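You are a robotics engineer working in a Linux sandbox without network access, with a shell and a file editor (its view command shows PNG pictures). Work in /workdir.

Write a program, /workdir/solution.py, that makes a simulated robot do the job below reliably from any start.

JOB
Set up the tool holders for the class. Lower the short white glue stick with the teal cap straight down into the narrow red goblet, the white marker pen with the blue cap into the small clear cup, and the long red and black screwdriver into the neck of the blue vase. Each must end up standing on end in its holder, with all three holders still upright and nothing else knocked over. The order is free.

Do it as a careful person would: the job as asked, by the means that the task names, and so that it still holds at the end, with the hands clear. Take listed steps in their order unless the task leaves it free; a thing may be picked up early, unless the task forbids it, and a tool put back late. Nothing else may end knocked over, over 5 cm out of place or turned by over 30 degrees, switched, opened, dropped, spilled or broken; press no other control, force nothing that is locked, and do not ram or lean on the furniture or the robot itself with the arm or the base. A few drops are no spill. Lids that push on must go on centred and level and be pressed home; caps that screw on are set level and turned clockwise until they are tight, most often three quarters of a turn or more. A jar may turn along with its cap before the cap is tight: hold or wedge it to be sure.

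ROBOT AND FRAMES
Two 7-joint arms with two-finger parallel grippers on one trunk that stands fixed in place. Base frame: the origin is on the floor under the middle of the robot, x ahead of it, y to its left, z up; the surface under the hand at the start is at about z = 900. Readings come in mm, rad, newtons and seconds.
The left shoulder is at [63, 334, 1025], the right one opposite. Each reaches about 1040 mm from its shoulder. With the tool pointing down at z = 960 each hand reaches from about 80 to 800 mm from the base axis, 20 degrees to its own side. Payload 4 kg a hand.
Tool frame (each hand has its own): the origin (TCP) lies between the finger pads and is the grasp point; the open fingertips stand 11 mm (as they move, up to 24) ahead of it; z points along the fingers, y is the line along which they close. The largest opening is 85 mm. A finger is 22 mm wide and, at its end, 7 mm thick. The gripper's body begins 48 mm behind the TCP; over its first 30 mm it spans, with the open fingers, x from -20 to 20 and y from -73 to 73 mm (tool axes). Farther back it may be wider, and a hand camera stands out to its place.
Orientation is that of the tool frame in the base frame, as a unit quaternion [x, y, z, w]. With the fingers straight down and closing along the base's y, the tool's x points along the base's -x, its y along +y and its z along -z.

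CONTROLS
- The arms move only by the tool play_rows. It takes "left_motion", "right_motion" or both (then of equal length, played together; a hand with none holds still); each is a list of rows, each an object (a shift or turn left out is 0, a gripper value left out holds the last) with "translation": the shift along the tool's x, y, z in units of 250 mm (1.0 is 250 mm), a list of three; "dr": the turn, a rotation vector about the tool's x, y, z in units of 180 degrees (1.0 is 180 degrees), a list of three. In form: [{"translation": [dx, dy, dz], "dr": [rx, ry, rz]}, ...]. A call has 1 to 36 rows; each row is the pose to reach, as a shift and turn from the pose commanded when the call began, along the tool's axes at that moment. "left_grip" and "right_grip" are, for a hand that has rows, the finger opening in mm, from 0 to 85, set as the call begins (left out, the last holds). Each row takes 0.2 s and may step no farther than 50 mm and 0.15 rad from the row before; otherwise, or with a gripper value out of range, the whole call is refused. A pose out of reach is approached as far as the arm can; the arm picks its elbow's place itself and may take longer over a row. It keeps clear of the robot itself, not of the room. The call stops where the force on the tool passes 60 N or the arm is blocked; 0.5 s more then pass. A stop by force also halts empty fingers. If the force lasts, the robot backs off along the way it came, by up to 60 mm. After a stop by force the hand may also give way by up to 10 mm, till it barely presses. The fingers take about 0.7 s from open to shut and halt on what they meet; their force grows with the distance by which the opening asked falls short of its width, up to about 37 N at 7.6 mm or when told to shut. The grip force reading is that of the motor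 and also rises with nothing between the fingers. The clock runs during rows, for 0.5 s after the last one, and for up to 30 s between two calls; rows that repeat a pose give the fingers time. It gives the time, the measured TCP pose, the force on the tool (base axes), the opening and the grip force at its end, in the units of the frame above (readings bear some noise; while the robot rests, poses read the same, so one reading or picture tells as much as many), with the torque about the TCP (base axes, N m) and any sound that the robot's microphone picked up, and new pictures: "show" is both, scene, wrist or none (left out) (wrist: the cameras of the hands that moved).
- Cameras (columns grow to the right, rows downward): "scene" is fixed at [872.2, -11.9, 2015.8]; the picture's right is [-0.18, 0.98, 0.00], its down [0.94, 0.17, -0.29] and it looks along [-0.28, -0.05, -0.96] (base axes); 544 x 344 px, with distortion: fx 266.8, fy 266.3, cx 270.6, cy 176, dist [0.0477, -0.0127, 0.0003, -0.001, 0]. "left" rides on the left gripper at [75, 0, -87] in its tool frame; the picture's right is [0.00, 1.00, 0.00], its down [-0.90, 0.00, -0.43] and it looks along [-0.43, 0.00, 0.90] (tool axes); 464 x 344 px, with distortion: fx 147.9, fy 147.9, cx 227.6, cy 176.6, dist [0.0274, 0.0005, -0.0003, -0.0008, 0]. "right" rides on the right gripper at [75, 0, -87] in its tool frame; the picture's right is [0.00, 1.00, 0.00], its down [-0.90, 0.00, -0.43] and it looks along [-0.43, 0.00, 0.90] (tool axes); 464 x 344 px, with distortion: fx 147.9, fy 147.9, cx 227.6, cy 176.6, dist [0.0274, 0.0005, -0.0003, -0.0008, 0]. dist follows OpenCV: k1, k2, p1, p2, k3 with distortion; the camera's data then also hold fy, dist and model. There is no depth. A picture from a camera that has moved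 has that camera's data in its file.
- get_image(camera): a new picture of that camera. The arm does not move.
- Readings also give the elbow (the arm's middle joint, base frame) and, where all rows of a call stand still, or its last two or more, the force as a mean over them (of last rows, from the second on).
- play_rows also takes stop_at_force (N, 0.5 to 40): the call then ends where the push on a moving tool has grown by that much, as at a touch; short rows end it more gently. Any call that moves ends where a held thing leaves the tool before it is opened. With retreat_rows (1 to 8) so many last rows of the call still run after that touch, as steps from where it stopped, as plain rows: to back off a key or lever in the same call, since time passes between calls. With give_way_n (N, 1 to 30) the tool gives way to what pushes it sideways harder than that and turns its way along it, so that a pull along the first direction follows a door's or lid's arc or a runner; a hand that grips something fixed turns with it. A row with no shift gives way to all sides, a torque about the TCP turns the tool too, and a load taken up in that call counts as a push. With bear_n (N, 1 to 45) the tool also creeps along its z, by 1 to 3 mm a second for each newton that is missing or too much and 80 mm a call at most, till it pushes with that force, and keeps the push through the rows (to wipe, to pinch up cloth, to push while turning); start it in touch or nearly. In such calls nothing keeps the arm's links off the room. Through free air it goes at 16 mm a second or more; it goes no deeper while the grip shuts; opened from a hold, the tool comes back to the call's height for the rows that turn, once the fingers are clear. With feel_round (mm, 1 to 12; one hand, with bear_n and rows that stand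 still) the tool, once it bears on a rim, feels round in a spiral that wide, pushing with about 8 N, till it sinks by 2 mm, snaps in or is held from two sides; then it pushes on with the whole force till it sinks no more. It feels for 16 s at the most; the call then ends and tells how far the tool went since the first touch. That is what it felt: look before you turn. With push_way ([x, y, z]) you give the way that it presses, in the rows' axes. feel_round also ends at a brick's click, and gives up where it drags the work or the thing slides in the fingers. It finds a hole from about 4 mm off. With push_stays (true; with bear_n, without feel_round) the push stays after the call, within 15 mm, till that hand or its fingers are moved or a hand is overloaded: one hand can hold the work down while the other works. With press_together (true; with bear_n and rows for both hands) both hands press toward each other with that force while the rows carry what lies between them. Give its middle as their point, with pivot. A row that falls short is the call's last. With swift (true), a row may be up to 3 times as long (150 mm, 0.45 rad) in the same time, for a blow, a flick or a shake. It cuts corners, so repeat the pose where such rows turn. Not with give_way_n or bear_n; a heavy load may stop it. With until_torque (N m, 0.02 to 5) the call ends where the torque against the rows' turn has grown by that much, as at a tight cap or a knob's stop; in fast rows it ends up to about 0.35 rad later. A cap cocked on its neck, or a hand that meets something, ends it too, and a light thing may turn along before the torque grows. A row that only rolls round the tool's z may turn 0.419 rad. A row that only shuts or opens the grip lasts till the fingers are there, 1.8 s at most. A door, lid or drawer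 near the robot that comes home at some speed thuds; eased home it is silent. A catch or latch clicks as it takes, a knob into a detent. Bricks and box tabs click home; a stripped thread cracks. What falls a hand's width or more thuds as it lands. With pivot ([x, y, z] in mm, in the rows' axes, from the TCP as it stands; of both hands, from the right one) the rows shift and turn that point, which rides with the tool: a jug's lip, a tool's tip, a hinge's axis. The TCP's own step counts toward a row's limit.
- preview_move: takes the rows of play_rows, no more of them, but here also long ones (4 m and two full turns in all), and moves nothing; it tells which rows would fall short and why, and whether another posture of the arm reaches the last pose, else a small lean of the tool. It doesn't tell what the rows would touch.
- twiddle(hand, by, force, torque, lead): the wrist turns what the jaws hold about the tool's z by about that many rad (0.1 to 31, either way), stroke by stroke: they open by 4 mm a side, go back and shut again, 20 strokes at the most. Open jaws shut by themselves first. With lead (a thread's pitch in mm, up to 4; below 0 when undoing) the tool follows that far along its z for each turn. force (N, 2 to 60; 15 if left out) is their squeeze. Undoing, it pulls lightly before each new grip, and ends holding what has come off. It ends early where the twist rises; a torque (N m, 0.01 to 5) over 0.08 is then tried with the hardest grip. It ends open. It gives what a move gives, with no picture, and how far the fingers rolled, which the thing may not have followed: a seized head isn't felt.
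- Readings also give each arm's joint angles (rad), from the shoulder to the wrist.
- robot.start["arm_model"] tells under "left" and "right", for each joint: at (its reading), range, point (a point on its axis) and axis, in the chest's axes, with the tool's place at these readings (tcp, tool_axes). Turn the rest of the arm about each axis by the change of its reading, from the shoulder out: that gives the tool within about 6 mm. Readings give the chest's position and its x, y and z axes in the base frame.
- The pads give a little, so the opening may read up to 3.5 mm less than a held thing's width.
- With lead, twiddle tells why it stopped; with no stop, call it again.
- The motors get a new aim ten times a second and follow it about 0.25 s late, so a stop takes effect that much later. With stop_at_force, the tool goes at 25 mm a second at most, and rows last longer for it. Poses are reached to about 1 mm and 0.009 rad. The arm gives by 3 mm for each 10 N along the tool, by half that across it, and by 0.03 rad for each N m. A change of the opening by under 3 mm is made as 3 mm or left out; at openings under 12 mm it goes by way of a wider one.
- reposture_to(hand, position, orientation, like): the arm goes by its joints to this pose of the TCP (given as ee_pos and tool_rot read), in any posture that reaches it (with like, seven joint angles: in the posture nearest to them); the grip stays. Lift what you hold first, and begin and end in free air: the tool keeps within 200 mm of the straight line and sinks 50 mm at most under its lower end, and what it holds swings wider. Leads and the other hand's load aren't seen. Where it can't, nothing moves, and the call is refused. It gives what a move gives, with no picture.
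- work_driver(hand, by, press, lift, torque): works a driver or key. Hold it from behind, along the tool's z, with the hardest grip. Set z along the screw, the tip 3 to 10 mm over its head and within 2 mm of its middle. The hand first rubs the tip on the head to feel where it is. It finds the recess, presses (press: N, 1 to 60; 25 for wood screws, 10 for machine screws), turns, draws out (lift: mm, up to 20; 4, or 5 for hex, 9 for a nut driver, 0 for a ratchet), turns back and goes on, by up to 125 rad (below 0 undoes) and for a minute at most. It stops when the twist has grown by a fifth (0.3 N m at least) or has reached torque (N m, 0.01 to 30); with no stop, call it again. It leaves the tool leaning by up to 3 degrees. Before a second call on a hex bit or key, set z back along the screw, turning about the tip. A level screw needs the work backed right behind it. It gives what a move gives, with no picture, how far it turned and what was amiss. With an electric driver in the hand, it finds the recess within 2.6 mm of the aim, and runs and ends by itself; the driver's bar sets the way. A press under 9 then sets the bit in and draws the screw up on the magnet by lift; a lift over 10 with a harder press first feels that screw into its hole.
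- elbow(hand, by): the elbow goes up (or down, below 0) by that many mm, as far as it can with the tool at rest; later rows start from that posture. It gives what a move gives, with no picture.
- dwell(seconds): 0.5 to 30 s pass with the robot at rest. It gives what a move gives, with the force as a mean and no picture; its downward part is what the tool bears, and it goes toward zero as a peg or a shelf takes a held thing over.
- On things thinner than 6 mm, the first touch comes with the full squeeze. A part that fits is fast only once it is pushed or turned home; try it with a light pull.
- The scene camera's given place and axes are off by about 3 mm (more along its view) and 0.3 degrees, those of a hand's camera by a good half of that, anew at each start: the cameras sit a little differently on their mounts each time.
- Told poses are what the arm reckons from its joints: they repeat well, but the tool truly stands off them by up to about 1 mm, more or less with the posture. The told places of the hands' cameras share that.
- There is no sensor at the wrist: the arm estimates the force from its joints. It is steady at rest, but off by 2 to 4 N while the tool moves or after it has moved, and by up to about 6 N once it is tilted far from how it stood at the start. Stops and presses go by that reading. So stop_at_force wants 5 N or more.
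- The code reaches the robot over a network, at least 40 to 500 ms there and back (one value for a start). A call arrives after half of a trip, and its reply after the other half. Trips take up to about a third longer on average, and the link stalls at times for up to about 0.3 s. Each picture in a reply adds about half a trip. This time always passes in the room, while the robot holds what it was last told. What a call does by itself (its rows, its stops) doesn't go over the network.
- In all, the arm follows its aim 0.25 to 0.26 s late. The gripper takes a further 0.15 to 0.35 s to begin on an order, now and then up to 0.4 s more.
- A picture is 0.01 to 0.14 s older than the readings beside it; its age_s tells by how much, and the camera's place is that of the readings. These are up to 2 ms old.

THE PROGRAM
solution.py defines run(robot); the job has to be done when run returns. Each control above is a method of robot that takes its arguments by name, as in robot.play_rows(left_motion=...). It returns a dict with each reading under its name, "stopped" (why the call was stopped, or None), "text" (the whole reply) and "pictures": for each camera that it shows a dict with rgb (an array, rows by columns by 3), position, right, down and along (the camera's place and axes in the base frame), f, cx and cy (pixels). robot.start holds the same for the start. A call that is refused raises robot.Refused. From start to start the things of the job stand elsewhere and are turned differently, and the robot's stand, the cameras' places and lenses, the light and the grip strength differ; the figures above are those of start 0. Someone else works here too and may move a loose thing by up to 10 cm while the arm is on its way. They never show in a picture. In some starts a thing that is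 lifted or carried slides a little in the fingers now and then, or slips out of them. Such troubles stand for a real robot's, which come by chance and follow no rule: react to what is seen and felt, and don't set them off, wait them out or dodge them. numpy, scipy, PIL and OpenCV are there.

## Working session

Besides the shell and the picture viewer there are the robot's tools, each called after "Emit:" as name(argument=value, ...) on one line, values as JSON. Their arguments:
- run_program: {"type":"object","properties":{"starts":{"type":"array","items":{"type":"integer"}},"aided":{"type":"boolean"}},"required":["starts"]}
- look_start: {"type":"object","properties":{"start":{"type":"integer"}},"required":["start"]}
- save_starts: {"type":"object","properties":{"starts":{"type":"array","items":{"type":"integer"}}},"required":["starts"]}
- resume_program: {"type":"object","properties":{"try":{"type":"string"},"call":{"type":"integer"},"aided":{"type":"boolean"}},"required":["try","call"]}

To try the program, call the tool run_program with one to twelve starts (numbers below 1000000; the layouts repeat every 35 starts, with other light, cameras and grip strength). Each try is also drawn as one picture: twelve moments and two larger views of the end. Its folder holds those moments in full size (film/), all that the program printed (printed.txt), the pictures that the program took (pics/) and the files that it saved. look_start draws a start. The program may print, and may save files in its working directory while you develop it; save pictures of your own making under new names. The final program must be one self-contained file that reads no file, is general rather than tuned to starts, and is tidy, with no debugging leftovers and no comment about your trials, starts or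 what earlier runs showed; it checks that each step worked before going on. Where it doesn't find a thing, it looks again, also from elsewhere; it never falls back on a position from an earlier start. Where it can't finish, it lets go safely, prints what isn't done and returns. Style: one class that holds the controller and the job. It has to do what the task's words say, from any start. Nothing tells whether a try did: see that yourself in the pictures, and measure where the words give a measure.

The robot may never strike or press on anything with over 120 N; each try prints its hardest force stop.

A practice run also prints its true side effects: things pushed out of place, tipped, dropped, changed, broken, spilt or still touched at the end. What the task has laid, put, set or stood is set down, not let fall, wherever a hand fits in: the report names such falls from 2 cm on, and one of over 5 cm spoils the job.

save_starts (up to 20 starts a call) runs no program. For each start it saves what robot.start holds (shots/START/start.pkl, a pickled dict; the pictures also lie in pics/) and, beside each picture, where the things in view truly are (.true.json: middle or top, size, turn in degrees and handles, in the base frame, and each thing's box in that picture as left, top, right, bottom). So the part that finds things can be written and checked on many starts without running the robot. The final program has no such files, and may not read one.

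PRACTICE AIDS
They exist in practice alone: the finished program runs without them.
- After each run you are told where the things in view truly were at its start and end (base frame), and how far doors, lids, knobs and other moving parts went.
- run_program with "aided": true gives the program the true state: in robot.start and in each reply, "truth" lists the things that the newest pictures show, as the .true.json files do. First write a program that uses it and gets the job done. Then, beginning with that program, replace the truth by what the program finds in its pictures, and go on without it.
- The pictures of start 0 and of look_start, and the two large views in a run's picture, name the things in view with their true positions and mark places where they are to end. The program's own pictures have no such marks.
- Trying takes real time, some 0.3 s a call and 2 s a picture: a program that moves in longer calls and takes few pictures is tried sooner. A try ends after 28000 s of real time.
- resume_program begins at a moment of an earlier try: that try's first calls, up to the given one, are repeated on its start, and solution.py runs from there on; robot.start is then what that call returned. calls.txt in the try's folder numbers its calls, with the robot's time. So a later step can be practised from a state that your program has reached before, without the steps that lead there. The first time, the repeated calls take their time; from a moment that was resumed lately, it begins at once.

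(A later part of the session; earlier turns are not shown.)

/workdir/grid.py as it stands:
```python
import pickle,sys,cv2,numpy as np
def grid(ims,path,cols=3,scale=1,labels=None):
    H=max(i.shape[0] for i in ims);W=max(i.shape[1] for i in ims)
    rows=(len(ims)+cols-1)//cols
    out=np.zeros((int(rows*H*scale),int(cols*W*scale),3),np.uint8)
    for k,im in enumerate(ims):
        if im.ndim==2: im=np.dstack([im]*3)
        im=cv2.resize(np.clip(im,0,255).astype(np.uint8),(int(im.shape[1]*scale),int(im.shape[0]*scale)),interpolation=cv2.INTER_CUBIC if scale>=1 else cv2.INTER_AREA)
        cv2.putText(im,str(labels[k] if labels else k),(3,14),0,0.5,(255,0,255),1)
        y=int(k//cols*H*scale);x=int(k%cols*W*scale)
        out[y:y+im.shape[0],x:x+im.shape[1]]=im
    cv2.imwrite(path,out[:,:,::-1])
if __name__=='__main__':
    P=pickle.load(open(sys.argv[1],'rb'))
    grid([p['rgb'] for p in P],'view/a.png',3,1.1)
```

Emit:
run_program(starts=[1015,1016,1017,1018,1019,1020,1021,1022,1023,1024,1025,1026])

```text
start 1015: the program ran to its end; ended at 429 s after 260 calls; force stops 0; side effects: none; picture: runs/025_start1015/film.png
truly, at the start (base frame, mm): marker pen middle [627.0, -38.0, 909.0], turned -174.0 degrees; rinsing cup middle [568.0, 67.0, 943.0], turned -47.0 degrees; glue stick middle [711.0, 17.0, 948.0], turned 161.0 degrees; faceted goblet middle [963.0, 110.0, 961.0], turned 125.0 degrees; cross screwdriver middle [389.0, -120.0, 915.0], turned 122.0 degrees; fluted vase middle [520.0, -298.0, 977.0], turned -177.0 degrees; large printer power switch middle [520.0, 317.0, 926.0], slid to 0.0 (shut 0.0, open 9.0); large printer heat button middle [482.0, 381.0, 924.0], slid to -0.0 (shut 0.0, open 2.0); cracked printed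 ball middle [588.0, 245.0, 917.0], turned 109.0 degrees; small toad figurine middle [597.0, 206.0, 909.0], turned 26.0 degrees; gnome figurine middle [622.0, -155.0, 937.0], turned -105.0 degrees; owl figurine middle [618.0, -101.0, 930.0], turned -80.0 degrees; penguin figurine middle [619.0, -211.0, 927.0], turned -70.0 degrees; fox figurine middle [617.0, -271.0, 925.0], turned -100.0 degrees
truly, at the end (base frame, mm): marker pen middle [568.0, 67.0, 972.0], turned 16.0 degrees; rinsing cup middle [568.0, 67.0, 943.0], turned -47.0 degrees; glue stick middle [963.0, 110.0, 989.0], turned 116.0 degrees; faceted goblet middle [963.0, 110.0, 961.0], turned 125.0 degrees; cross screwdriver middle [533.0, -206.0, 1036.0], turned 131.0 degrees; fluted vase middle [535.0, -209.0, 977.0], turned 180.0 degrees; large printer power switch middle [520.0, 317.0, 926.0], slid to 0.0 (shut 0.0, open 9.0); model dial middle [490.0, 526.0, 936.0], turned to 0.0 degrees (shut -45.0, open 45.0); gold build plate middle [624.0, 443.0, 982.0], turned -90.0 degrees
truly, parts that move: large printer power switch slides from 0 (shut) to 9 (open) mm: 0 at the start, 0 to 0 on the way, 0 at the end; large printer heat button slides from 0 (shut) to 2 (open) mm: -0 at the start, -0 to -0 on the way, -0 at the end; model dial turns from -45 (shut) to 45 (open) degrees: 0 at the start, 0 to 0 on the way, 0 at the end; print bed slides from 0 (shut) to 210 (open) mm: 0 at the start, 0 to 0 on the way, 0 at the end; print button slides from 0 (shut) to 2 (open) mm: -0 at the start, -0 to -0 on the way, -0 at the end; print head slides from -110 (shut) to 115 (open) mm: 0 at the start, 0 to 0 on the way, 0 at the end; small spray bottle trigger turns from 0 (shut) to 20 (open) degrees: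 -0 at the start, -0 to -0 on the way, -0 at the end

start 1016: the program ran to its end; ended at 382 s after 243 calls; force stops 0; side effects: none; picture: runs/025_start1016/film.png
truly, at the start (base frame, mm): marker pen middle [541.0, -52.0, 909.0], turned -144.0 degrees; rinsing cup middle [416.0, 71.0, 943.0], turned -40.0 degrees; glue stick middle [690.0, -78.0, 948.0], turned -115.0 degrees; faceted goblet middle [784.0, -70.0, 961.0], turned -173.0 degrees; cross screwdriver middle [378.0, -206.0, 915.0], turned 142.0 degrees; fluted vase middle [307.0, -430.0, 977.0], turned 56.0 degrees; gnome figurine middle [522.0, -205.0, 937.0], turned -105.0 degrees; small toad figurine middle [497.0, 156.0, 909.0], turned 26.0 degrees; owl figurine middle [518.0, -151.0, 930.0], turned -80.0 degrees; cracked printed ball middle [488.0, 195.0, 917.0], turned 109.0 degrees; cracked beehive figurine middle [560.0, 100.0, 922.0], turned 52.0 degrees; penguin figurine middle [519.0, -261.0, 927.0], turned -70.0 degrees; large printer power switch middle [420.0, 267.0, 926.0], slid to 0.0 (shut 0.0, open 9.0); toad figurine middle [564.0, 167.0, 920.0], turned -105.0 degrees; fox figurine middle [517.0, -321.0, 925.0], turned -100.0 degrees; plywood tile middle [618.0, 45.0, 902.0], turned -90.0 degrees
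truly, at the end (base frame, mm): marker pen middle [418.0, 73.0, 972.0], turned 120.0 degrees; rinsing cup middle [416.0, 71.0, 943.0], turned -40.0 degrees; glue stick middle [785.0, -70.0, 989.0], turned -115.0 degrees; faceted goblet middle [784.0, -70.0, 961.0], turned -173.0 degrees; cross screwdriver middle [323.0, -480.0, 1034.0], turned 70.0 degrees; fluted vase middle [323.0, -484.0, 977.0], turned 57.0 degrees; print button middle [382.0, 303.0, 924.0], slid to -0.0 (shut 0.0, open 2.0); model dial middle [390.0, 476.0, 936.0], turned to 0.0 degrees (shut -45.0, open 45.0); large printer power switch middle [420.0, 267.0, 926.0], slid to 0.0 (shut 0.0, open 9.0); gold build plate middle [524.0, 393.0, 982.0], turned -90.0 degrees; print bed middle [525.0, 393.0, 975.0], slid to 0.0 (shut 0.0, open 210.0); fox figurine middle [517.0, -321.0, 925.0], turned -100.0 degrees; chick figurine middle [522.0, -370.0, 920.0], turned -60.0 degrees; penguin figurine middle [519.0, -261.0, 927.0], turned -70.0 degrees; cracked printed ball middle [488.0, 195.0, 917.0], turned 109.0 degrees; gnome figurine middle [522.0, -205.0, 937.0], turned -105.0 degrees
truly, parts that move: large printer power switch slides from 0 (shut) to 9 (open) mm: 0 at the start, 0 to 0 on the way, 0 at the end; large printer heat button slides from 0 (shut) to 2 (open) mm: -0 at the start, -0 to -0 on the way, -0 at the end; print bed slides from 0 (shut) to 210 (open) mm: 0 at the start, 0 to 0 on the way, 0 at the end; model dial turns from -45 (shut) to 45 (open) degrees: 0 at the start, 0 to 0 on the way, 0 at the end; print head slides from -110 (shut) to 115 (open) mm: 0 at the start, 0 to 0 on the way, 0 at the end; print button slides from 0 (shut) to 2 (open) mm: -0 at the start, -0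 to -0 on the way, -0 at the end; small spray bottle trigger turns from 0 (shut) to 20 (open) degrees: -0 at the start, -0 to -0 on the way, -0 at the end

start 1017: the program ran to its end; ended at 371 s after 238 calls; force stops 0; side effects: none; picture: runs/025_start1017/film.png
truly, at the start (base frame, mm): marker pen middle [580.0, -4.0, 909.0], turned 55.0 degrees; rinsing cup middle [441.0, 63.0, 943.0], turned 172.0 degrees; glue stick middle [738.0, 50.0, 948.0], turned -142.0 degrees; faceted goblet middle [934.0, -88.0, 961.0], turned -92.0 degrees; cross screwdriver middle [380.0, -119.0, 915.0], turned 140.0 degrees; fluted vase middle [436.0, -509.0, 977.0], turned -60.0 degrees; gnome figurine middle [572.0, -155.0, 937.0], turned -105.0 degrees; penguin figurine middle [569.0, -211.0, 927.0], turned -70.0 degrees; small toad figurine middle [547.0, 206.0, 909.0], turned 26.0 degrees; owl figurine middle [568.0, -101.0, 930.0], turned -80.0 degrees; cracked printed ball middle [538.0, 245.0, 917.0], turned 109.0 degrees; large printer power switch middle [470.0, 317.0, 926.0], slid to 0.0 (shut 0.0, open 9.0); cracked beehive figurine middle [610.0, 150.0, 922.0], turned 52.0 degrees; fox figurine middle [567.0, -271.0, 925.0], turned -100.0 degrees; chick figurine middle [572.0, -320.0, 920.0], turned -60.0 degrees; toad figurine middle [614.0, 217.0, 920.0], turned -105.0 degrees
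truly, at the end (base frame, mm): marker pen middle [446.0, 65.0, 972.0], turned -19.0 degrees; rinsing cup middle [441.0, 63.0, 943.0], turned 172.0 degrees; glue stick middle [934.0, -89.0, 989.0], turned -142.0 degrees; faceted goblet middle [934.0, -88.0, 961.0], turned -92.0 degrees; cross screwdriver middle [435.0, -506.0, 1035.0], turned 68.0 degrees; fluted vase middle [436.0, -509.0, 977.0], turned -60.0 degrees; print button middle [432.0, 353.0, 924.0], slid to -0.0 (shut 0.0, open 2.0); large printer heat button middle [432.0, 381.0, 924.0], slid to -0.0 (shut 0.0, open 2.0); large printer power switch middle [470.0, 317.0, 926.0], slid to 0.0 (shut 0.0, open 9.0); gold build plate middle [574.0, 443.0, 982.0], turned -90.0 degrees; print bed middle [575.0, 443.0, 975.0], slid to 0.0 (shut 0.0, open 210.0); cracked printed ball middle [538.0, 245.0, 917.0], turned 109.0 degrees
truly, parts that move: large printer power switch slides from 0 (shut) to 9 (open) mm: 0 at the start, 0 to 0 on the way, 0 at the end; large printer heat button slides from 0 (shut) to 2 (open) mm: -0 at the start, -0 to -0 on the way, -0 at the end; model dial turns from -45 (shut) to 45 (open) degrees: 0 at the start, 0 to 0 on the way, 0 at the end; print bed slides from 0 (shut) to 210 (open) mm: 0 at the start, 0 to 0 on the way, 0 at the end; print button slides from 0 (shut) to 2 (open) mm: -0 at the start, -0 to -0 on the way, -0 at the end; small spray bottle trigger turns from 0 (shut) to 20 (open) degrees: -0 at the start, -0 to -0 on the way, -0 at the end

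start 1018: the program ran to its end; ended at 459 s after 240 calls; force stops 0; side effects: none; picture: runs/025_start1018/film.png
truly, at the start (base frame, mm): marker pen middle [728.0, -19.0, 909.0], turned 22.0 degrees; rinsing cup middle [391.0, -45.0, 943.0], turned 179.0 degrees; glue stick middle [738.0, 89.0, 948.0], turned -96.0 degrees; faceted goblet middle [859.0, 11.0, 961.0], turned -82.0 degrees; cross screwdriver middle [410.0, -110.0, 915.0], turned 0.0 degrees; fluted vase middle [376.0, -223.0, 977.0], turned -142.0 degrees; large printer power switch middle [470.0, 317.0, 926.0], slid to 0.0 (shut 0.0, open 9.0); gnome figurine middle [572.0, -155.0, 937.0], turned -105.0 degrees; cracked printed ball middle [538.0, 245.0, 917.0], turned 109.0 degrees; owl figurine middle [568.0, -101.0, 930.0], turned -80.0 degrees; small toad figurine middle [547.0, 206.0, 909.0], turned 26.0 degrees; penguin figurine middle [569.0, -211.0, 927.0], turned -70.0 degrees; large printer heat button middle [432.0, 381.0, 924.0], slid to -0.0 (shut 0.0, open 2.0); fox figurine middle [567.0, -271.0, 925.0], turned -100.0 degrees; cracked beehive figurine middle [610.0, 150.0, 922.0], turned 52.0 degrees; toad figurine middle [614.0, 217.0, 920.0], turned -105.0 degrees
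truly, at the end (base frame, mm): marker pen middle [387.0, -46.0, 972.0], turned 71.0 degrees; rinsing cup middle [391.0, -45.0, 943.0], turned 179.0 degrees; glue stick middle [860.0, 11.0, 989.0], turned -116.0 degrees; faceted goblet middle [859.0, 11.0, 961.0], turned -82.0 degrees; cross screwdriver middle [373.0, -226.0, 1035.0], turned -140.0 degrees; fluted vase middle [376.0, -223.0, 977.0], turned -141.0 degrees; large printer heat button middle [432.0, 381.0, 924.0], slid to -0.0 (shut 0.0, open 2.0); large printer power switch middle [470.0, 317.0, 926.0], slid to 0.0 (shut 0.0, open 9.0); model dial middle [440.0, 526.0, 936.0], turned to 0.0 degrees (shut -45.0, open 45.0); gold build plate middle [574.0, 443.0, 982.0], turned -90.0 degrees; print bed middle [575.0, 443.0, 975.0], slid to 0.0 (shut 0.0, open 210.0); cracked printed ball middle [538.0, 245.0, 917.0], turned 109.0 degrees
truly, parts that move: large printer power switch slides from 0 (shut) to 9 (open) mm: 0 at the start, 0 to 0 on the way, 0 at the end; large printer heat button slides from 0 (shut) to 2 (open) mm: -0 at the start, -0 to -0 on the way, -0 at the end; print bed slides from 0 (shut) to 210 (open) mm: 0 at the start, 0 to 0 on the way, 0 at the end; model dial turns from -45 (shut) to 45 (open) degrees: 0 at the start, 0 to 0 on the way, 0 at the end; print button slides from 0 (shut) to 2 (open) mm: -0 at the start, -0 to -0 on the way, -0 at the end; print head slides from -110 (shut) to 115 (open) mm: 0 at the start, 0 to 0 on the way, 0 at the end; small spray bottle trigger turns from 0 (shut) to 20 (open) degrees: -0 at the start, -0 to -0 on the way, -0 at the end
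Setback: something has been moved

start 1019: the program ran to its end; ended at 386 s after 228 calls; force stops 0; side effects: none; picture: runs/025_start1019/film.png
truly, at the start (base frame, mm): marker pen middle [534.0, 53.0, 909.0], turned 43.0 degrees; rinsing cup middle [488.0, 172.0, 943.0], turned -126.0 degrees; glue stick middle [814.0, 149.0, 948.0], turned -123.0 degrees; faceted goblet middle [853.0, 51.0, 961.0], turned 61.0 degrees; cross screwdriver middle [418.0, -48.0, 915.0], turned 8.0 degrees; fluted vase middle [432.0, -242.0, 977.0], turned -56.0 degrees; gnome figurine middle [622.0, -105.0, 937.0], turned -105.0 degrees; large printer power switch middle [520.0, 367.0, 926.0], slid to 0.0 (shut 0.0, open 9.0); penguin figurine middle [619.0, -161.0, 927.0], turned -70.0 degrees; owl figurine middle [618.0, -51.0, 930.0], turned -80.0 degrees; fox figurine middle [617.0, -221.0, 925.0], turned -100.0 degrees; cracked printed ball middle [588.0, 295.0, 917.0], turned 109.0 degrees; small toad figurine middle [597.0, 256.0, 909.0], turned 26.0 degrees; large printer heat button middle [482.0, 431.0, 924.0], slid to -0.0 (shut 0.0, open 2.0); chick figurine middle [622.0, -270.0, 920.0], turned -60.0 degrees
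truly, at the end (base frame, mm): marker pen middle [486.0, 173.0, 972.0], turned 23.0 degrees; rinsing cup middle [488.0, 172.0, 943.0], turned -126.0 degrees; glue stick middle [852.0, 51.0, 989.0], turned -151.0 degrees; faceted goblet middle [853.0, 51.0, 961.0], turned 61.0 degrees; cross screwdriver middle [430.0, -245.0, 1035.0], turned -133.0 degrees; fluted vase middle [432.0, -242.0, 977.0], turned -57.0 degrees; large printer heat button middle [482.0, 431.0, 924.0], slid to -0.0 (shut 0.0, open 2.0); large printer power switch middle [520.0, 367.0, 926.0], slid to 0.0 (shut 0.0, open 9.0); model dial middle [490.0, 576.0, 936.0], turned to 0.0 degrees (shut -45.0, open 45.0)
truly, parts that move: large printer power switch slides from 0 (shut) to 9 (open) mm: 0 at the start, 0 to 0 on the way, 0 at the end; large printer heat button slides from 0 (shut) to 2 (open) mm: -0 at the start, -0 to -0 on the way, -0 at the end; model dial turns from -45 (shut) to 45 (open) degrees: 0 at the start, 0 to 0 on the way, 0 at the end; print bed slides from 0 (shut) to 210 (open) mm: 0 at the start, 0 to 0 on the way, 0 at the end; print button slides from 0 (shut) to 2 (open) mm: -0 at the start, -0 to -0 on the way, -0 at the end; small spray bottle trigger turns from 0 (shut) to 20 (open) degrees: -0 at the start, -0 to -0 on the way, -0 at the end

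start 1020: the program ran to its end; ended at 349 s after 232 calls; force stops 0; side effects: none; picture: runs/025_start1020/film.png
truly, at the start (base frame, mm): marker pen middle [521.0, 45.0, 909.0], turned -74.0 degrees; rinsing cup middle [440.0, 109.0, 943.0], turned -96.0 degrees; glue stick middle [721.0, -62.0, 948.0], turned 123.0 degrees; faceted goblet middle [834.0, -16.0, 961.0], turned -18.0 degrees; cross screwdriver middle [379.0, -240.0, 915.0], turned -9.0 degrees; fluted vase middle [483.0, -448.0, 977.0], turned 91.0 degrees; gnome figurine middle [572.0, -155.0, 937.0], turned -105.0 degrees; small toad figurine middle [547.0, 206.0, 909.0], turned 26.0 degrees; penguin figurine middle [569.0, -211.0, 927.0], turned -70.0 degrees; owl figurine middle [568.0, -101.0, 930.0], turned -80.0 degrees; cracked printed ball middle [538.0, 245.0, 917.0], turned 109.0 degrees; large printer power switch middle [470.0, 317.0, 926.0], slid to 0.0 (shut 0.0, open 9.0); cracked beehive figurine middle [610.0, 150.0, 922.0], turned 52.0 degrees; fox figurine middle [567.0, -271.0, 925.0], turned -100.0 degrees; chick figurine middle [572.0, -320.0, 920.0], turned -60.0 degrees; toad figurine middle [614.0, 217.0, 920.0], turned -105.0 degrees
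truly, at the end (base frame, mm): marker pen middle [442.0, 108.0, 972.0], turned -9.0 degrees; rinsing cup middle [440.0, 109.0, 943.0], turned -96.0 degrees; glue stick middle [833.0, -16.0, 989.0], turned 143.0 degrees; faceted goblet middle [834.0, -16.0, 961.0], turned -18.0 degrees; cross screwdriver middle [479.0, -449.0, 1035.0], turned -171.0 degrees; fluted vase middle [483.0, -448.0, 977.0], turned 91.0 degrees; large printer heat button middle [432.0, 381.0, 924.0], slid to -0.0 (shut 0.0, open 2.0); large printer power switch middle [470.0, 317.0, 926.0], slid to 0.0 (shut 0.0, open 9.0); model dial middle [440.0, 526.0, 936.0], turned to 0.0 degrees (shut -45.0, open 45.0); gold build plate middle [574.0, 443.0, 982.0], turned -90.0 degrees; print bed middle [575.0, 443.0, 975.0], slid to 0.0 (shut 0.0, open 210.0); cracked printed ball middle [538.0, 245.0, 917.0], turned 109.0 degrees
truly, parts that move: large printer power switch slides from 0 (shut) to 9 (open) mm: 0 at the start, 0 to 0 on the way, 0 at the end; large printer heat button slides from 0 (shut) to 2 (open) mm: -0 at the start, -0 to -0 on the way, -0 at the end; model dial turns from -45 (shut) to 45 (open) degrees: 0 at the start, 0 to 0 on the way, 0 at the end; print bed slides from 0 (shut) to 210 (open) mm: 0 at the start, 0 to 0 on the way, 0 at the end; print button slides from 0 (shut) to 2 (open) mm: -0 at the start, -0 to -0 on the way, -0 at the end; small spray bottle trigger turns from 0 (shut) to 20 (open) degrees: -0 at the start, -0 to -0 on the way, -0 at the end

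start 1021: the program ran to its end; ended at 516 s after 283 calls; force stops 0; side effects: none; picture: runs/025_start1021/film.png
truly, at the start (base frame, mm): marker pen middle [500.0, 14.0, 909.0], turned 162.0 degrees; rinsing cup middle [531.0, 121.0, 943.0], turned -172.0 degrees; glue stick middle [755.0, 50.0, 948.0], turned 179.0 degrees; faceted goblet middle [772.0, -24.0, 961.0], turned 125.0 degrees; cross screwdriver middle [429.0, -90.0, 915.0], turned 18.0 degrees; fluted vase middle [488.0, -419.0, 977.0], turned 90.0 degrees; large printer power switch middle [470.0, 317.0, 926.0], slid to 0.0 (shut 0.0, open 9.0); cracked printed ball middle [538.0, 245.0, 917.0], turned 109.0 degrees; small toad figurine middle [547.0, 206.0, 909.0], turned 26.0 degrees; gnome figurine middle [572.0, -155.0, 937.0], turned -105.0 degrees; penguin figurine middle [569.0, -211.0, 927.0], turned -70.0 degrees; owl figurine middle [568.0, -101.0, 930.0], turned -80.0 degrees; cracked beehive figurine middle [610.0, 150.0, 922.0], turned 52.0 degrees; fox figurine middle [567.0, -271.0, 925.0], turned -100.0 degrees; large printer heat button middle [432.0, 381.0, 924.0], slid to -0.0 (shut 0.0, open 2.0); toad figurine middle [614.0, 217.0, 920.0], turned -105.0 degrees
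truly, at the end (base frame, mm): marker pen middle [534.0, 124.0, 972.0], turned 165.0 degrees; rinsing cup middle [531.0, 121.0, 943.0], turned -172.0 degrees; glue stick middle [773.0, -23.0, 989.0], turned -157.0 degrees; faceted goblet middle [772.0, -24.0, 961.0], turned 125.0 degrees; cross screwdriver middle [485.0, -419.0, 1035.0], turned -174.0 degrees; fluted vase middle [489.0, -419.0, 977.0], turned 89.0 degrees; large printer heat button middle [432.0, 381.0, 924.0], slid to -0.0 (shut 0.0, open 2.0); large printer power switch middle [470.0, 317.0, 926.0], slid to 0.0 (shut 0.0, open 9.0); model dial middle [440.0, 526.0, 936.0], turned to 0.0 degrees (shut -45.0, open 45.0); gold build plate middle [574.0, 443.0, 982.0], turned -90.0 degrees; print bed middle [575.0, 443.0, 975.0], slid to 0.0 (shut 0.0, open 210.0); cracked printed ball middle [538.0, 245.0, 917.0], turned 109.0 degrees
truly, parts that move: large printer power switch slides from 0 (shut) to 9 (open) mm: 0 at the start, 0 to 0 on the way, 0 at the end; large printer heat button slides from 0 (shut) to 2 (open) mm: -0 at the start, -0 to -0 on the way, -0 at the end; model dial turns from -45 (shut) to 45 (open) degrees: 0 at the start, 0 to 0 on the way, 0 at the end; print bed slides from 0 (shut) to 210 (open) mm: 0 at the start, 0 to 0 on the way, 0 at the end; print button slides from 0 (shut) to 2 (open) mm: -0 at the start, -0 to -0 on the way, -0 at the end; small spray bottle trigger turns from 0 (shut) to 20 (open) degrees: -0 at the start, -0 to -0 on the way, -0 at the end
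Setback: something has been moved
Setback: the marker slipped out of the fingers

start 1022: the program ran to its end; ended at 537 s after 323 calls; force stops 0; side effects: none; picture: runs/025_start1022/film.png
truly, at the start (base frame, mm): marker pen middle [626.0, -39.0, 909.0], turned 5.0 degrees; rinsing cup middle [443.0, 182.0, 943.0], turned 43.0 degrees; glue stick middle [586.0, 23.0, 948.0], turned 94.0 degrees; faceted goblet middle [907.0, 147.0, 961.0], turned 4.0 degrees; cross screwdriver middle [401.0, -90.0, 915.0], turned 65.0 degrees; fluted vase middle [424.0, -390.0, 977.0], turned -154.0 degrees; gnome figurine middle [572.0, -155.0, 937.0], turned -105.0 degrees; owl figurine middle [568.0, -101.0, 930.0], turned -80.0 degrees; large printer power switch middle [470.0, 317.0, 926.0], slid to 0.0 (shut 0.0, open 9.0); small toad figurine middle [547.0, 206.0, 909.0], turned 26.0 degrees; cracked printed ball middle [538.0, 245.0, 917.0], turned 109.0 degrees; penguin figurine middle [569.0, -211.0, 927.0], turned -70.0 degrees; print button middle [432.0, 353.0, 924.0], slid to -0.0 (shut 0.0, open 2.0); cracked beehive figurine middle [610.0, 150.0, 922.0], turned 52.0 degrees; fox figurine middle [567.0, -271.0, 925.0], turned -100.0 degrees; large printer heat button middle [432.0, 381.0, 924.0], slid to -0.0 (shut 0.0, open 2.0)
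truly, at the end (base frame, mm): marker pen middle [444.0, 182.0, 972.0], turned 179.0 degrees; rinsing cup middle [443.0, 182.0, 943.0], turned 43.0 degrees; glue stick middle [908.0, 146.0, 989.0], turned 63.0 degrees; faceted goblet middle [907.0, 147.0, 961.0], turned 4.0 degrees; cross screwdriver middle [422.0, -387.0, 1034.0], turned 124.0 degrees; fluted vase middle [424.0, -390.0, 977.0], turned -154.0 degrees; print button middle [432.0, 353.0, 924.0], slid to -0.0 (shut 0.0, open 2.0); large printer power switch middle [470.0, 317.0, 926.0], slid to 0.0 (shut 0.0, open 9.0); model dial middle [440.0, 526.0, 936.0], turned to 0.0 degrees (shut -45.0, open 45.0); gold build plate middle [574.0, 443.0, 982.0], turned -90.0 degrees; print bed middle [575.0, 443.0, 975.0], slid to 0.0 (shut 0.0, open 210.0); cracked printed ball middle [538.0, 245.0, 917.0], turned 109.0 degrees
truly, parts that move: large printer power switch slides from 0 (shut) to 9 (open) mm: 0 at the start, 0 to 0 on the way, 0 at the end; print button slides from 0 (shut) to 2 (open) mm: -0 at the start, -0 to -0 on the way, -0 at the end; large printer heat button slides from 0 (shut) to 2 (open) mm: -0 at the start, -0 to -0 on the way, -0 at the end; model dial turns from -45 (shut) to 45 (open) degrees: 0 at the start, 0 to 0 on the way, 0 at the end; print bed slides from 0 (shut) to 210 (open) mm: 0 at the start, 0 to 0 on the way, 0 at the end; print head slides from -110 (shut) to 115 (open) mm: 0 at the start, 0 to 0 on the way, 0 at the end; small spray bottle trigger turns from 0 (shut) to 20 (open) degrees: -0 at the start, -0 to -0 on the way, -0 at the end
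Setback: the screwdriver slipped out of the fingers

start 1023: the program ran to its end; ended at 422 s after 273 calls; force stops 0; side effects: none; picture: runs/025_start1023/film.png
truly, at the start (base frame, mm): marker pen middle [438.0, -7.0, 909.0], turned 59.0 degrees; rinsing cup middle [452.0, 112.0, 943.0], turned -173.0 degrees; glue stick middle [748.0, 52.0, 948.0], turned -29.0 degrees; faceted goblet middle [818.0, -68.0, 961.0], turned 130.0 degrees; cross screwdriver middle [427.0, -207.0, 915.0], turned 13.0 degrees; fluted vase middle [404.0, -402.0, 977.0], turned 68.0 degrees; large printer power switch middle [470.0, 267.0, 926.0], slid to 0.0 (shut 0.0, open 9.0); cracked printed ball middle [538.0, 195.0, 917.0], turned 109.0 degrees; small toad figurine middle [547.0, 156.0, 909.0], turned 26.0 degrees; large printer heat button middle [432.0, 331.0, 924.0], slid to -0.0 (shut 0.0, open 2.0); gnome figurine middle [572.0, -205.0, 937.0], turned -105.0 degrees; owl figurine middle [568.0, -151.0, 930.0], turned -80.0 degrees; penguin figurine middle [569.0, -261.0, 927.0], turned -70.0 degrees; cracked beehive figurine middle [610.0, 100.0, 922.0], turned 52.0 degrees; toad figurine middle [614.0, 167.0, 920.0], turned -105.0 degrees; yellow filament strand middle [692.0, 376.0, 1249.0]
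truly, at the end (base frame, mm): marker pen middle [451.0, 112.0, 972.0], turned 30.0 degrees; rinsing cup middle [452.0, 112.0, 943.0], turned -173.0 degrees; glue stick middle [819.0, -68.0, 989.0], turned -53.0 degrees; faceted goblet middle [818.0, -68.0, 961.0], turned 130.0 degrees; cross screwdriver middle [404.0, -398.0, 1035.0], turned 86.0 degrees; fluted vase middle [404.0, -402.0, 977.0], turned 69.0 degrees; model dial middle [440.0, 476.0, 936.0], turned to 0.0 degrees (shut -45.0, open 45.0); gold build plate middle [574.0, 393.0, 982.0], turned -90.0 degrees; print bed middle [575.0, 393.0, 975.0], slid to 0.0 (shut 0.0, open 210.0)
truly, parts that move: large printer power switch slides from 0 (shut) to 9 (open) mm: 0 at the start, 0 to 0 on the way, 0 at the end; large printer heat button slides from 0 (shut) to 2 (open) mm: -0 at the start, -0 to -0 on the way, -0 at the end; print bed slides from 0 (shut) to 210 (open) mm: 0 at the start, 0 to 0 on the way, 0 at the end; model dial turns from -45 (shut) to 45 (open) degrees: 0 at the start, 0 to 0 on the way, 0 at the end; print button slides from 0 (shut) to 2 (open) mm: -0 at the start, -0 to -0 on the way, -0 at the end; small spray bottle trigger turns from 0 (shut) to 20 (open) degrees: -0 at the start, -0 to -0 on the way, -0 at the end
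Setback: the marker slipped out of the fingers

start 1024: the program ran to its end; ended at 384 s after 229 calls; force stops 0; side effects: none; picture: runs/025_start1024/film.png
truly, at the start (base frame, mm): marker pen middle [453.0, 180.0, 909.0], turned 49.0 degrees; rinsing cup middle [190.0, 433.0, 943.0], turned -42.0 degrees; glue stick middle [505.0, 552.0, 948.0], turned -30.0 degrees; faceted goblet middle [467.0, 892.0, 961.0], turned -48.0 degrees; cross screwdriver middle [373.0, 305.0, 915.0], turned 149.0 degrees; fluted vase middle [564.0, -8.0, 977.0], turned -51.0 degrees; owl figurine middle [473.0, 330.0, 930.0], turned -35.0 degrees; cracked beehive figurine middle [325.0, 538.0, 922.0], turned 97.0 degrees; gnome figurine middle [514.0, 295.0, 937.0], turned -60.0 degrees; small toad figurine middle [241.0, 533.0, 909.0], turned 71.0 degrees; cracked printed ball middle [207.0, 554.0, 917.0], turned 154.0 degrees; toad figurine middle [281.0, 588.0, 920.0], turned -60.0 degrees; plywood tile middle [405.0, 540.0, 902.0], turned -45.0 degrees; penguin figurine middle [552.0, 253.0, 927.0], turned -25.0 degrees; large printer power switch middle [108.0, 557.0, 926.0], slid to 0.0 (shut 0.0, open 9.0); plastic squeegee middle [360.0, 658.0, 946.0], turned -45.0 degrees
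truly, at the end (base frame, mm): marker pen middle [188.0, 434.0, 971.0], turned -56.0 degrees; rinsing cup middle [190.0, 433.0, 943.0], turned -42.0 degrees; glue stick middle [467.0, 891.0, 989.0], turned -24.0 degrees; faceted goblet middle [467.0, 892.0, 961.0], turned -48.0 degrees; cross screwdriver middle [563.0, -4.0, 1036.0], turned 108.0 degrees; fluted vase middle [564.0, -8.0, 977.0], turned -51.0 degrees; small toad figurine middle [241.0, 533.0, 909.0], turned 71.0 degrees; cracked printed ball middle [207.0, 554.0, 917.0], turned 154.0 degrees; cracked beehive figurine middle [325.0, 538.0, 922.0], turned 97.0 degrees; toad figurine middle [281.0, 588.0, 920.0], turned -60.0 degrees; owl figurine middle [473.0, 330.0, 930.0], turned -35.0 degrees; plywood tile middle [405.0, 540.0, 902.0], turned -45.0 degrees; gnome figurine middle [514.0, 295.0, 937.0], turned -60.0 degrees; plastic squeegee middle [360.0, 658.0, 946.0], turned -45.0 degrees; gold build plate middle [92.0, 719.0, 982.0], turned -45.0 degrees; printed block middle [398.0, 659.0, 925.0], turned -45.0 degrees
truly, parts that move: large printer power switch slides from 0 (shut) to 9 (open) mm: 0 at the start, 0 to 0 on the way, 0 at the end; print button slides from 0 (shut) to 2 (open) mm: -0 at the start, -0 to -0 on the way, -0 at the end; print bed slides from 0 (shut) to 210 (open) mm: 0 at the start, 0 to 0 on the way, 0 at the end; print head slides from -110 (shut) to 115 (open) mm: 0 at the start, 0 to 0 on the way, 0 at the end; model dial turns from -45 (shut) to 45 (open) degrees: 0 at the start, 0 to 0 on the way, 0 at the end; large printer heat button slides from 0 (shut) to 2 (open) mm: -0 at the start, -0 to -0 on the way, -0 at the end; printer gantry slides from 0 (shut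) to 130 (open) mm: -0 at the start, -0.1 to -0 on the way, -0.1 at the end

start 1025: the program ran to its end; ended at 383 s after 257 calls; force stops 0; side effects: none; picture: runs/025_start1025/film.png
truly, at the start (base frame, mm): marker pen middle [625.0, -16.0, 909.0], turned -57.0 degrees; rinsing cup middle [470.0, 52.0, 943.0], turned 170.0 degrees; glue stick middle [687.0, 310.0, 948.0], turned 137.0 degrees; faceted goblet middle [721.0, 394.0, 961.0], turned 148.0 degrees; cross screwdriver middle [511.0, -128.0, 915.0], turned -40.0 degrees; fluted vase middle [800.0, -227.0, 977.0], turned -82.0 degrees; cracked printed ball middle [348.0, 341.0, 917.0], turned 154.0 degrees; small toad figurine middle [382.0, 320.0, 909.0], turned 71.0 degrees; large printer power switch middle [249.0, 345.0, 926.0], slid to 0.0 (shut 0.0, open 9.0); cracked beehive figurine middle [466.0, 326.0, 922.0], turned 97.0 degrees; print button middle [197.0, 343.0, 924.0], slid to -0.0 (shut 0.0, open 2.0); toad figurine middle [422.0, 375.0, 920.0], turned -60.0 degrees; large printer heat button middle [177.0, 363.0, 924.0], slid to -0.0 (shut 0.0, open 2.0); owl figurine middle [614.0, 118.0, 930.0], turned -35.0 degrees; plywood tile middle [546.0, 328.0, 902.0], turned -45.0 degrees; gold build plate middle [233.0, 507.0, 982.0], turned -45.0 degrees
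truly, at the end (base frame, mm): marker pen middle [479.0, 40.0, 968.0], turned -67.0 degrees; rinsing cup middle [470.0, 52.0, 943.0], turned 170.0 degrees; glue stick middle [719.0, 394.0, 989.0], turned 113.0 degrees; faceted goblet middle [721.0, 394.0, 961.0], turned 148.0 degrees; cross screwdriver middle [799.0, -229.0, 1034.0], turned -152.0 degrees; fluted vase middle [802.0, -228.0, 977.0], turned -81.0 degrees; gold build plate middle [233.0, 507.0, 982.0], turned -45.0 degrees; print bed middle [234.0, 508.0, 975.0], slid to 0.0 (shut 0.0, open 210.0); large printer power switch middle [249.0, 345.0, 926.0], slid to 0.0 (shut 0.0, open 9.0); print head middle [321.0, 605.0, 1054.0], slid to 0.0 (shut -110.0, open 115.0); cracked printed ball middle [348.0, 341.0, 917.0], turned 154.0 degrees; large printer middle [293.0, 572.0, 1166.0], turned -45.0 degrees; small toad figurine middle [382.0, 320.0, 909.0], turned 71.0 degrees; model dial middle [81.0, 471.0, 936.0], turned to 0.0 degrees (shut -45.0, open 45.0); toad figurine middle [422.0, 375.0, 920.0], turned -60.0 degrees; printer gantry middle [305.0, 667.0, 1047.0], slid to -0.0 (shut 0.0, open 130.0)
truly, parts that move: large printer power switch slides from 0 (shut) to 9 (open) mm: 0 at the start, 0 to 0 on the way, 0 at the end; print button slides from 0 (shut) to 2 (open) mm: -0 at the start, -0 to -0 on the way, -0 at the end; large printer heat button slides from 0 (shut) to 2 (open) mm: -0 at the start, -0 to -0 on the way, -0 at the end; print bed slides from 0 (shut) to 210 (open) mm: 0 at the start, 0 to 0 on the way, 0 at the end; print head slides from -110 (shut) to 115 (open) mm: 0 at the start, 0 to 0 on the way, 0 at the end; model dial turns from -45 (shut) to 45 (open) degrees: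 0 at the start, 0 to 0 on the way, 0 at the end; printer gantry slides from 0 (shut) to 130 (open) mm: -0 at the start, -0 to -0 on the way, -0 at the end; small spray bottle trigger turns from 0 (shut) to 20 (open) degrees: -0 at the start, -0 to -0 on the way, -0 at the end

start 1026: the program ran to its end; ended at 447 s after 241 calls; force stops 0; side effects: none; picture: runs/025_start1026/film.png
truly, at the start (base frame, mm): marker pen middle [586.0, 25.0, 909.0], turned 161.0 degrees; rinsing cup middle [448.0, 31.0, 943.0], turned -64.0 degrees; glue stick middle [664.0, -58.0, 948.0], turned -39.0 degrees; faceted goblet middle [891.0, 176.0, 961.0], turned -103.0 degrees; cross screwdriver middle [410.0, -225.0, 915.0], turned 140.0 degrees; fluted vase middle [462.0, -479.0, 977.0], turned 116.0 degrees; gnome figurine middle [572.0, -155.0, 937.0], turned -105.0 degrees; small toad figurine middle [547.0, 206.0, 909.0], turned 26.0 degrees; owl figurine middle [568.0, -101.0, 930.0], turned -80.0 degrees; penguin figurine middle [569.0, -211.0, 927.0], turned -70.0 degrees; cracked printed ball middle [538.0, 245.0, 917.0], turned 109.0 degrees; cracked beehive figurine middle [610.0, 150.0, 922.0], turned 52.0 degrees; fox figurine middle [567.0, -271.0, 925.0], turned -100.0 degrees; large printer power switch middle [470.0, 317.0, 926.0], slid to 0.0 (shut 0.0, open 9.0); chick figurine middle [572.0, -320.0, 920.0], turned -60.0 degrees; toad figurine middle [614.0, 217.0, 920.0], turned -105.0 degrees
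truly, at the end (base frame, mm): marker pen middle [449.0, 30.0, 972.0], turned 22.0 degrees; rinsing cup middle [448.0, 31.0, 943.0], turned -64.0 degrees; glue stick middle [891.0, 175.0, 989.0], turned -27.0 degrees; faceted goblet middle [891.0, 176.0, 961.0], turned -103.0 degrees; cross screwdriver middle [460.0, -476.0, 1036.0], turned 117.0 degrees; fluted vase middle [462.0, -479.0, 977.0], turned 116.0 degrees; large printer heat button middle [432.0, 381.0, 924.0], slid to -0.0 (shut 0.0, open 2.0); large printer power switch middle [470.0, 317.0, 926.0], slid to 0.0 (shut 0.0, open 9.0); gold build plate middle [574.0, 443.0, 982.0], turned -90.0 degrees; print bed middle [575.0, 443.0, 975.0], slid to 0.0 (shut 0.0, open 210.0); cracked printed ball middle [538.0, 245.0, 917.0], turned 109.0 degrees
truly, parts that move: large printer power switch slides from 0 (shut) to 9 (open) mm: 0 at the start, 0 to 0 on the way, 0 at the end; large printer heat button slides from 0 (shut) to 2 (open) mm: -0 at the start, -0 to -0 on the way, -0 at the end; model dial turns from -45 (shut) to 45 (open) degrees: 0 at the start, 0 to 0 on the way, 0 at the end; print bed slides from 0 (shut) to 210 (open) mm: 0 at the start, 0 to 0 on the way, 0 at the end; print button slides from 0 (shut) to 2 (open) mm: -0 at the start, -0 to -0 on the way, -0 at the end; print head slides from -110 (shut) to 115 (open) mm: 0 at the start, 0 to 0 on the way, 0 at the end; small spray bottle trigger turns from 0 (shut) to 20 (open) degrees: -0 at the start, -0 to -0 on the way, -0 at the end
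```

```bash
cd /workdir; ls runs/025_start1025/pics | tail -4; ls runs/025_start1025/film
```

```text
285_right.json
285_right.png
291_scene.json
291_scene.png
00_0s.png
01_18s.png
02_35s.png
03_57s.png
04_81s.png
05_134s.png
06_160s.png
07_190s.png
08_238s.png
09_292s.png
10_344s.png
11_383s.png
```

View /workdir/runs/025_start1025/film.png

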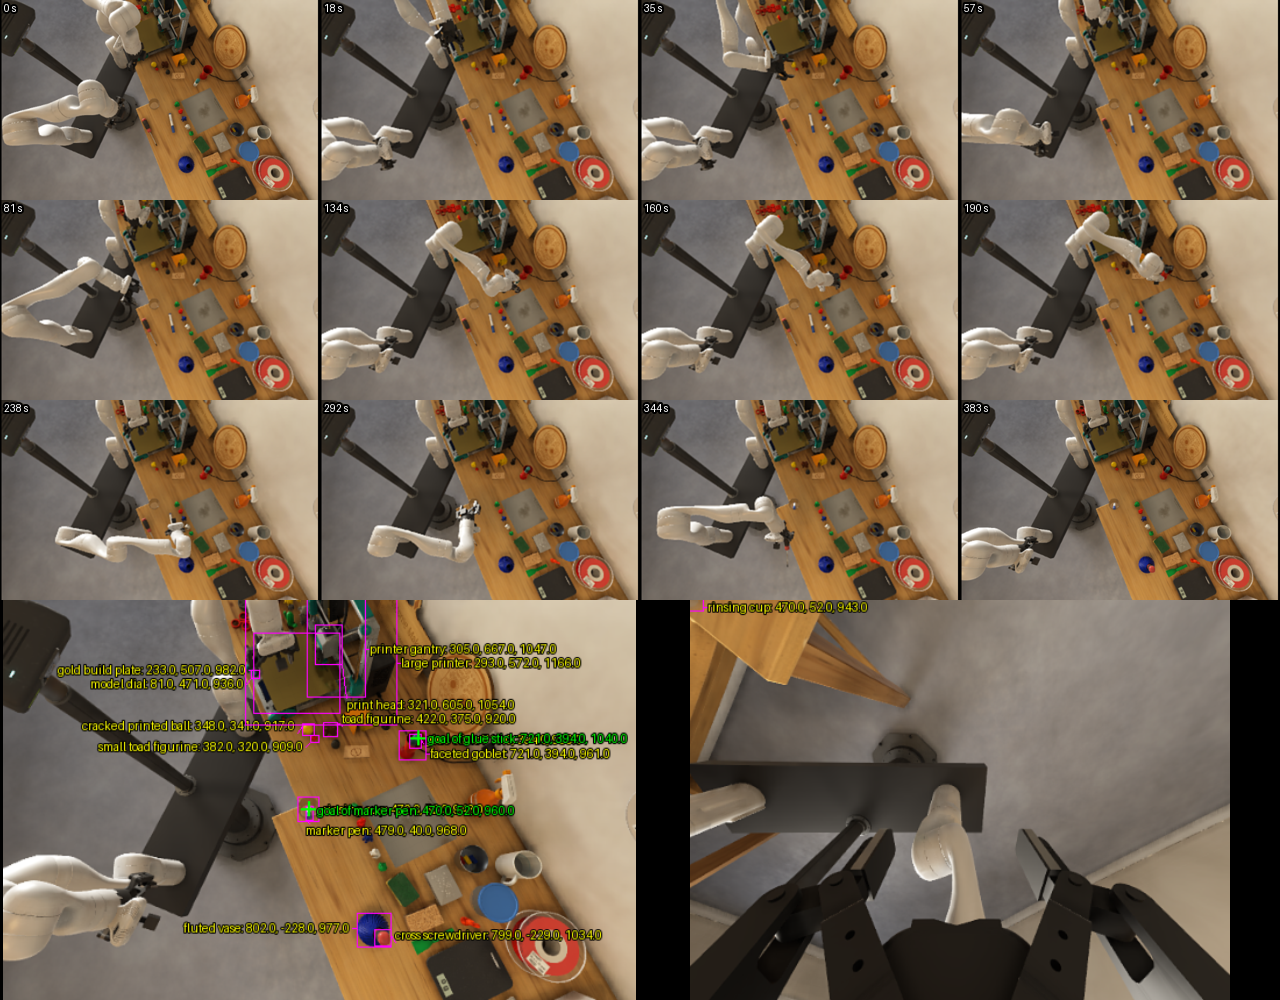

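```bash
cd /workdir && python3 - <<'E'
import glob,numpy as np
from PIL import Image
from grid import grid
F=[f for f in sorted(glob.glob('runs/025_start1025/pics/*.png')) if 'scene' not in f]
S=[F[-14],F[-13],F[-12],F[-1]]
grid([np.array(Image.open(f).convert('RGB')) for f in S],'view/a.png',2,1,[f[-14:] for f in S])
E
```

```text
(no output)
```

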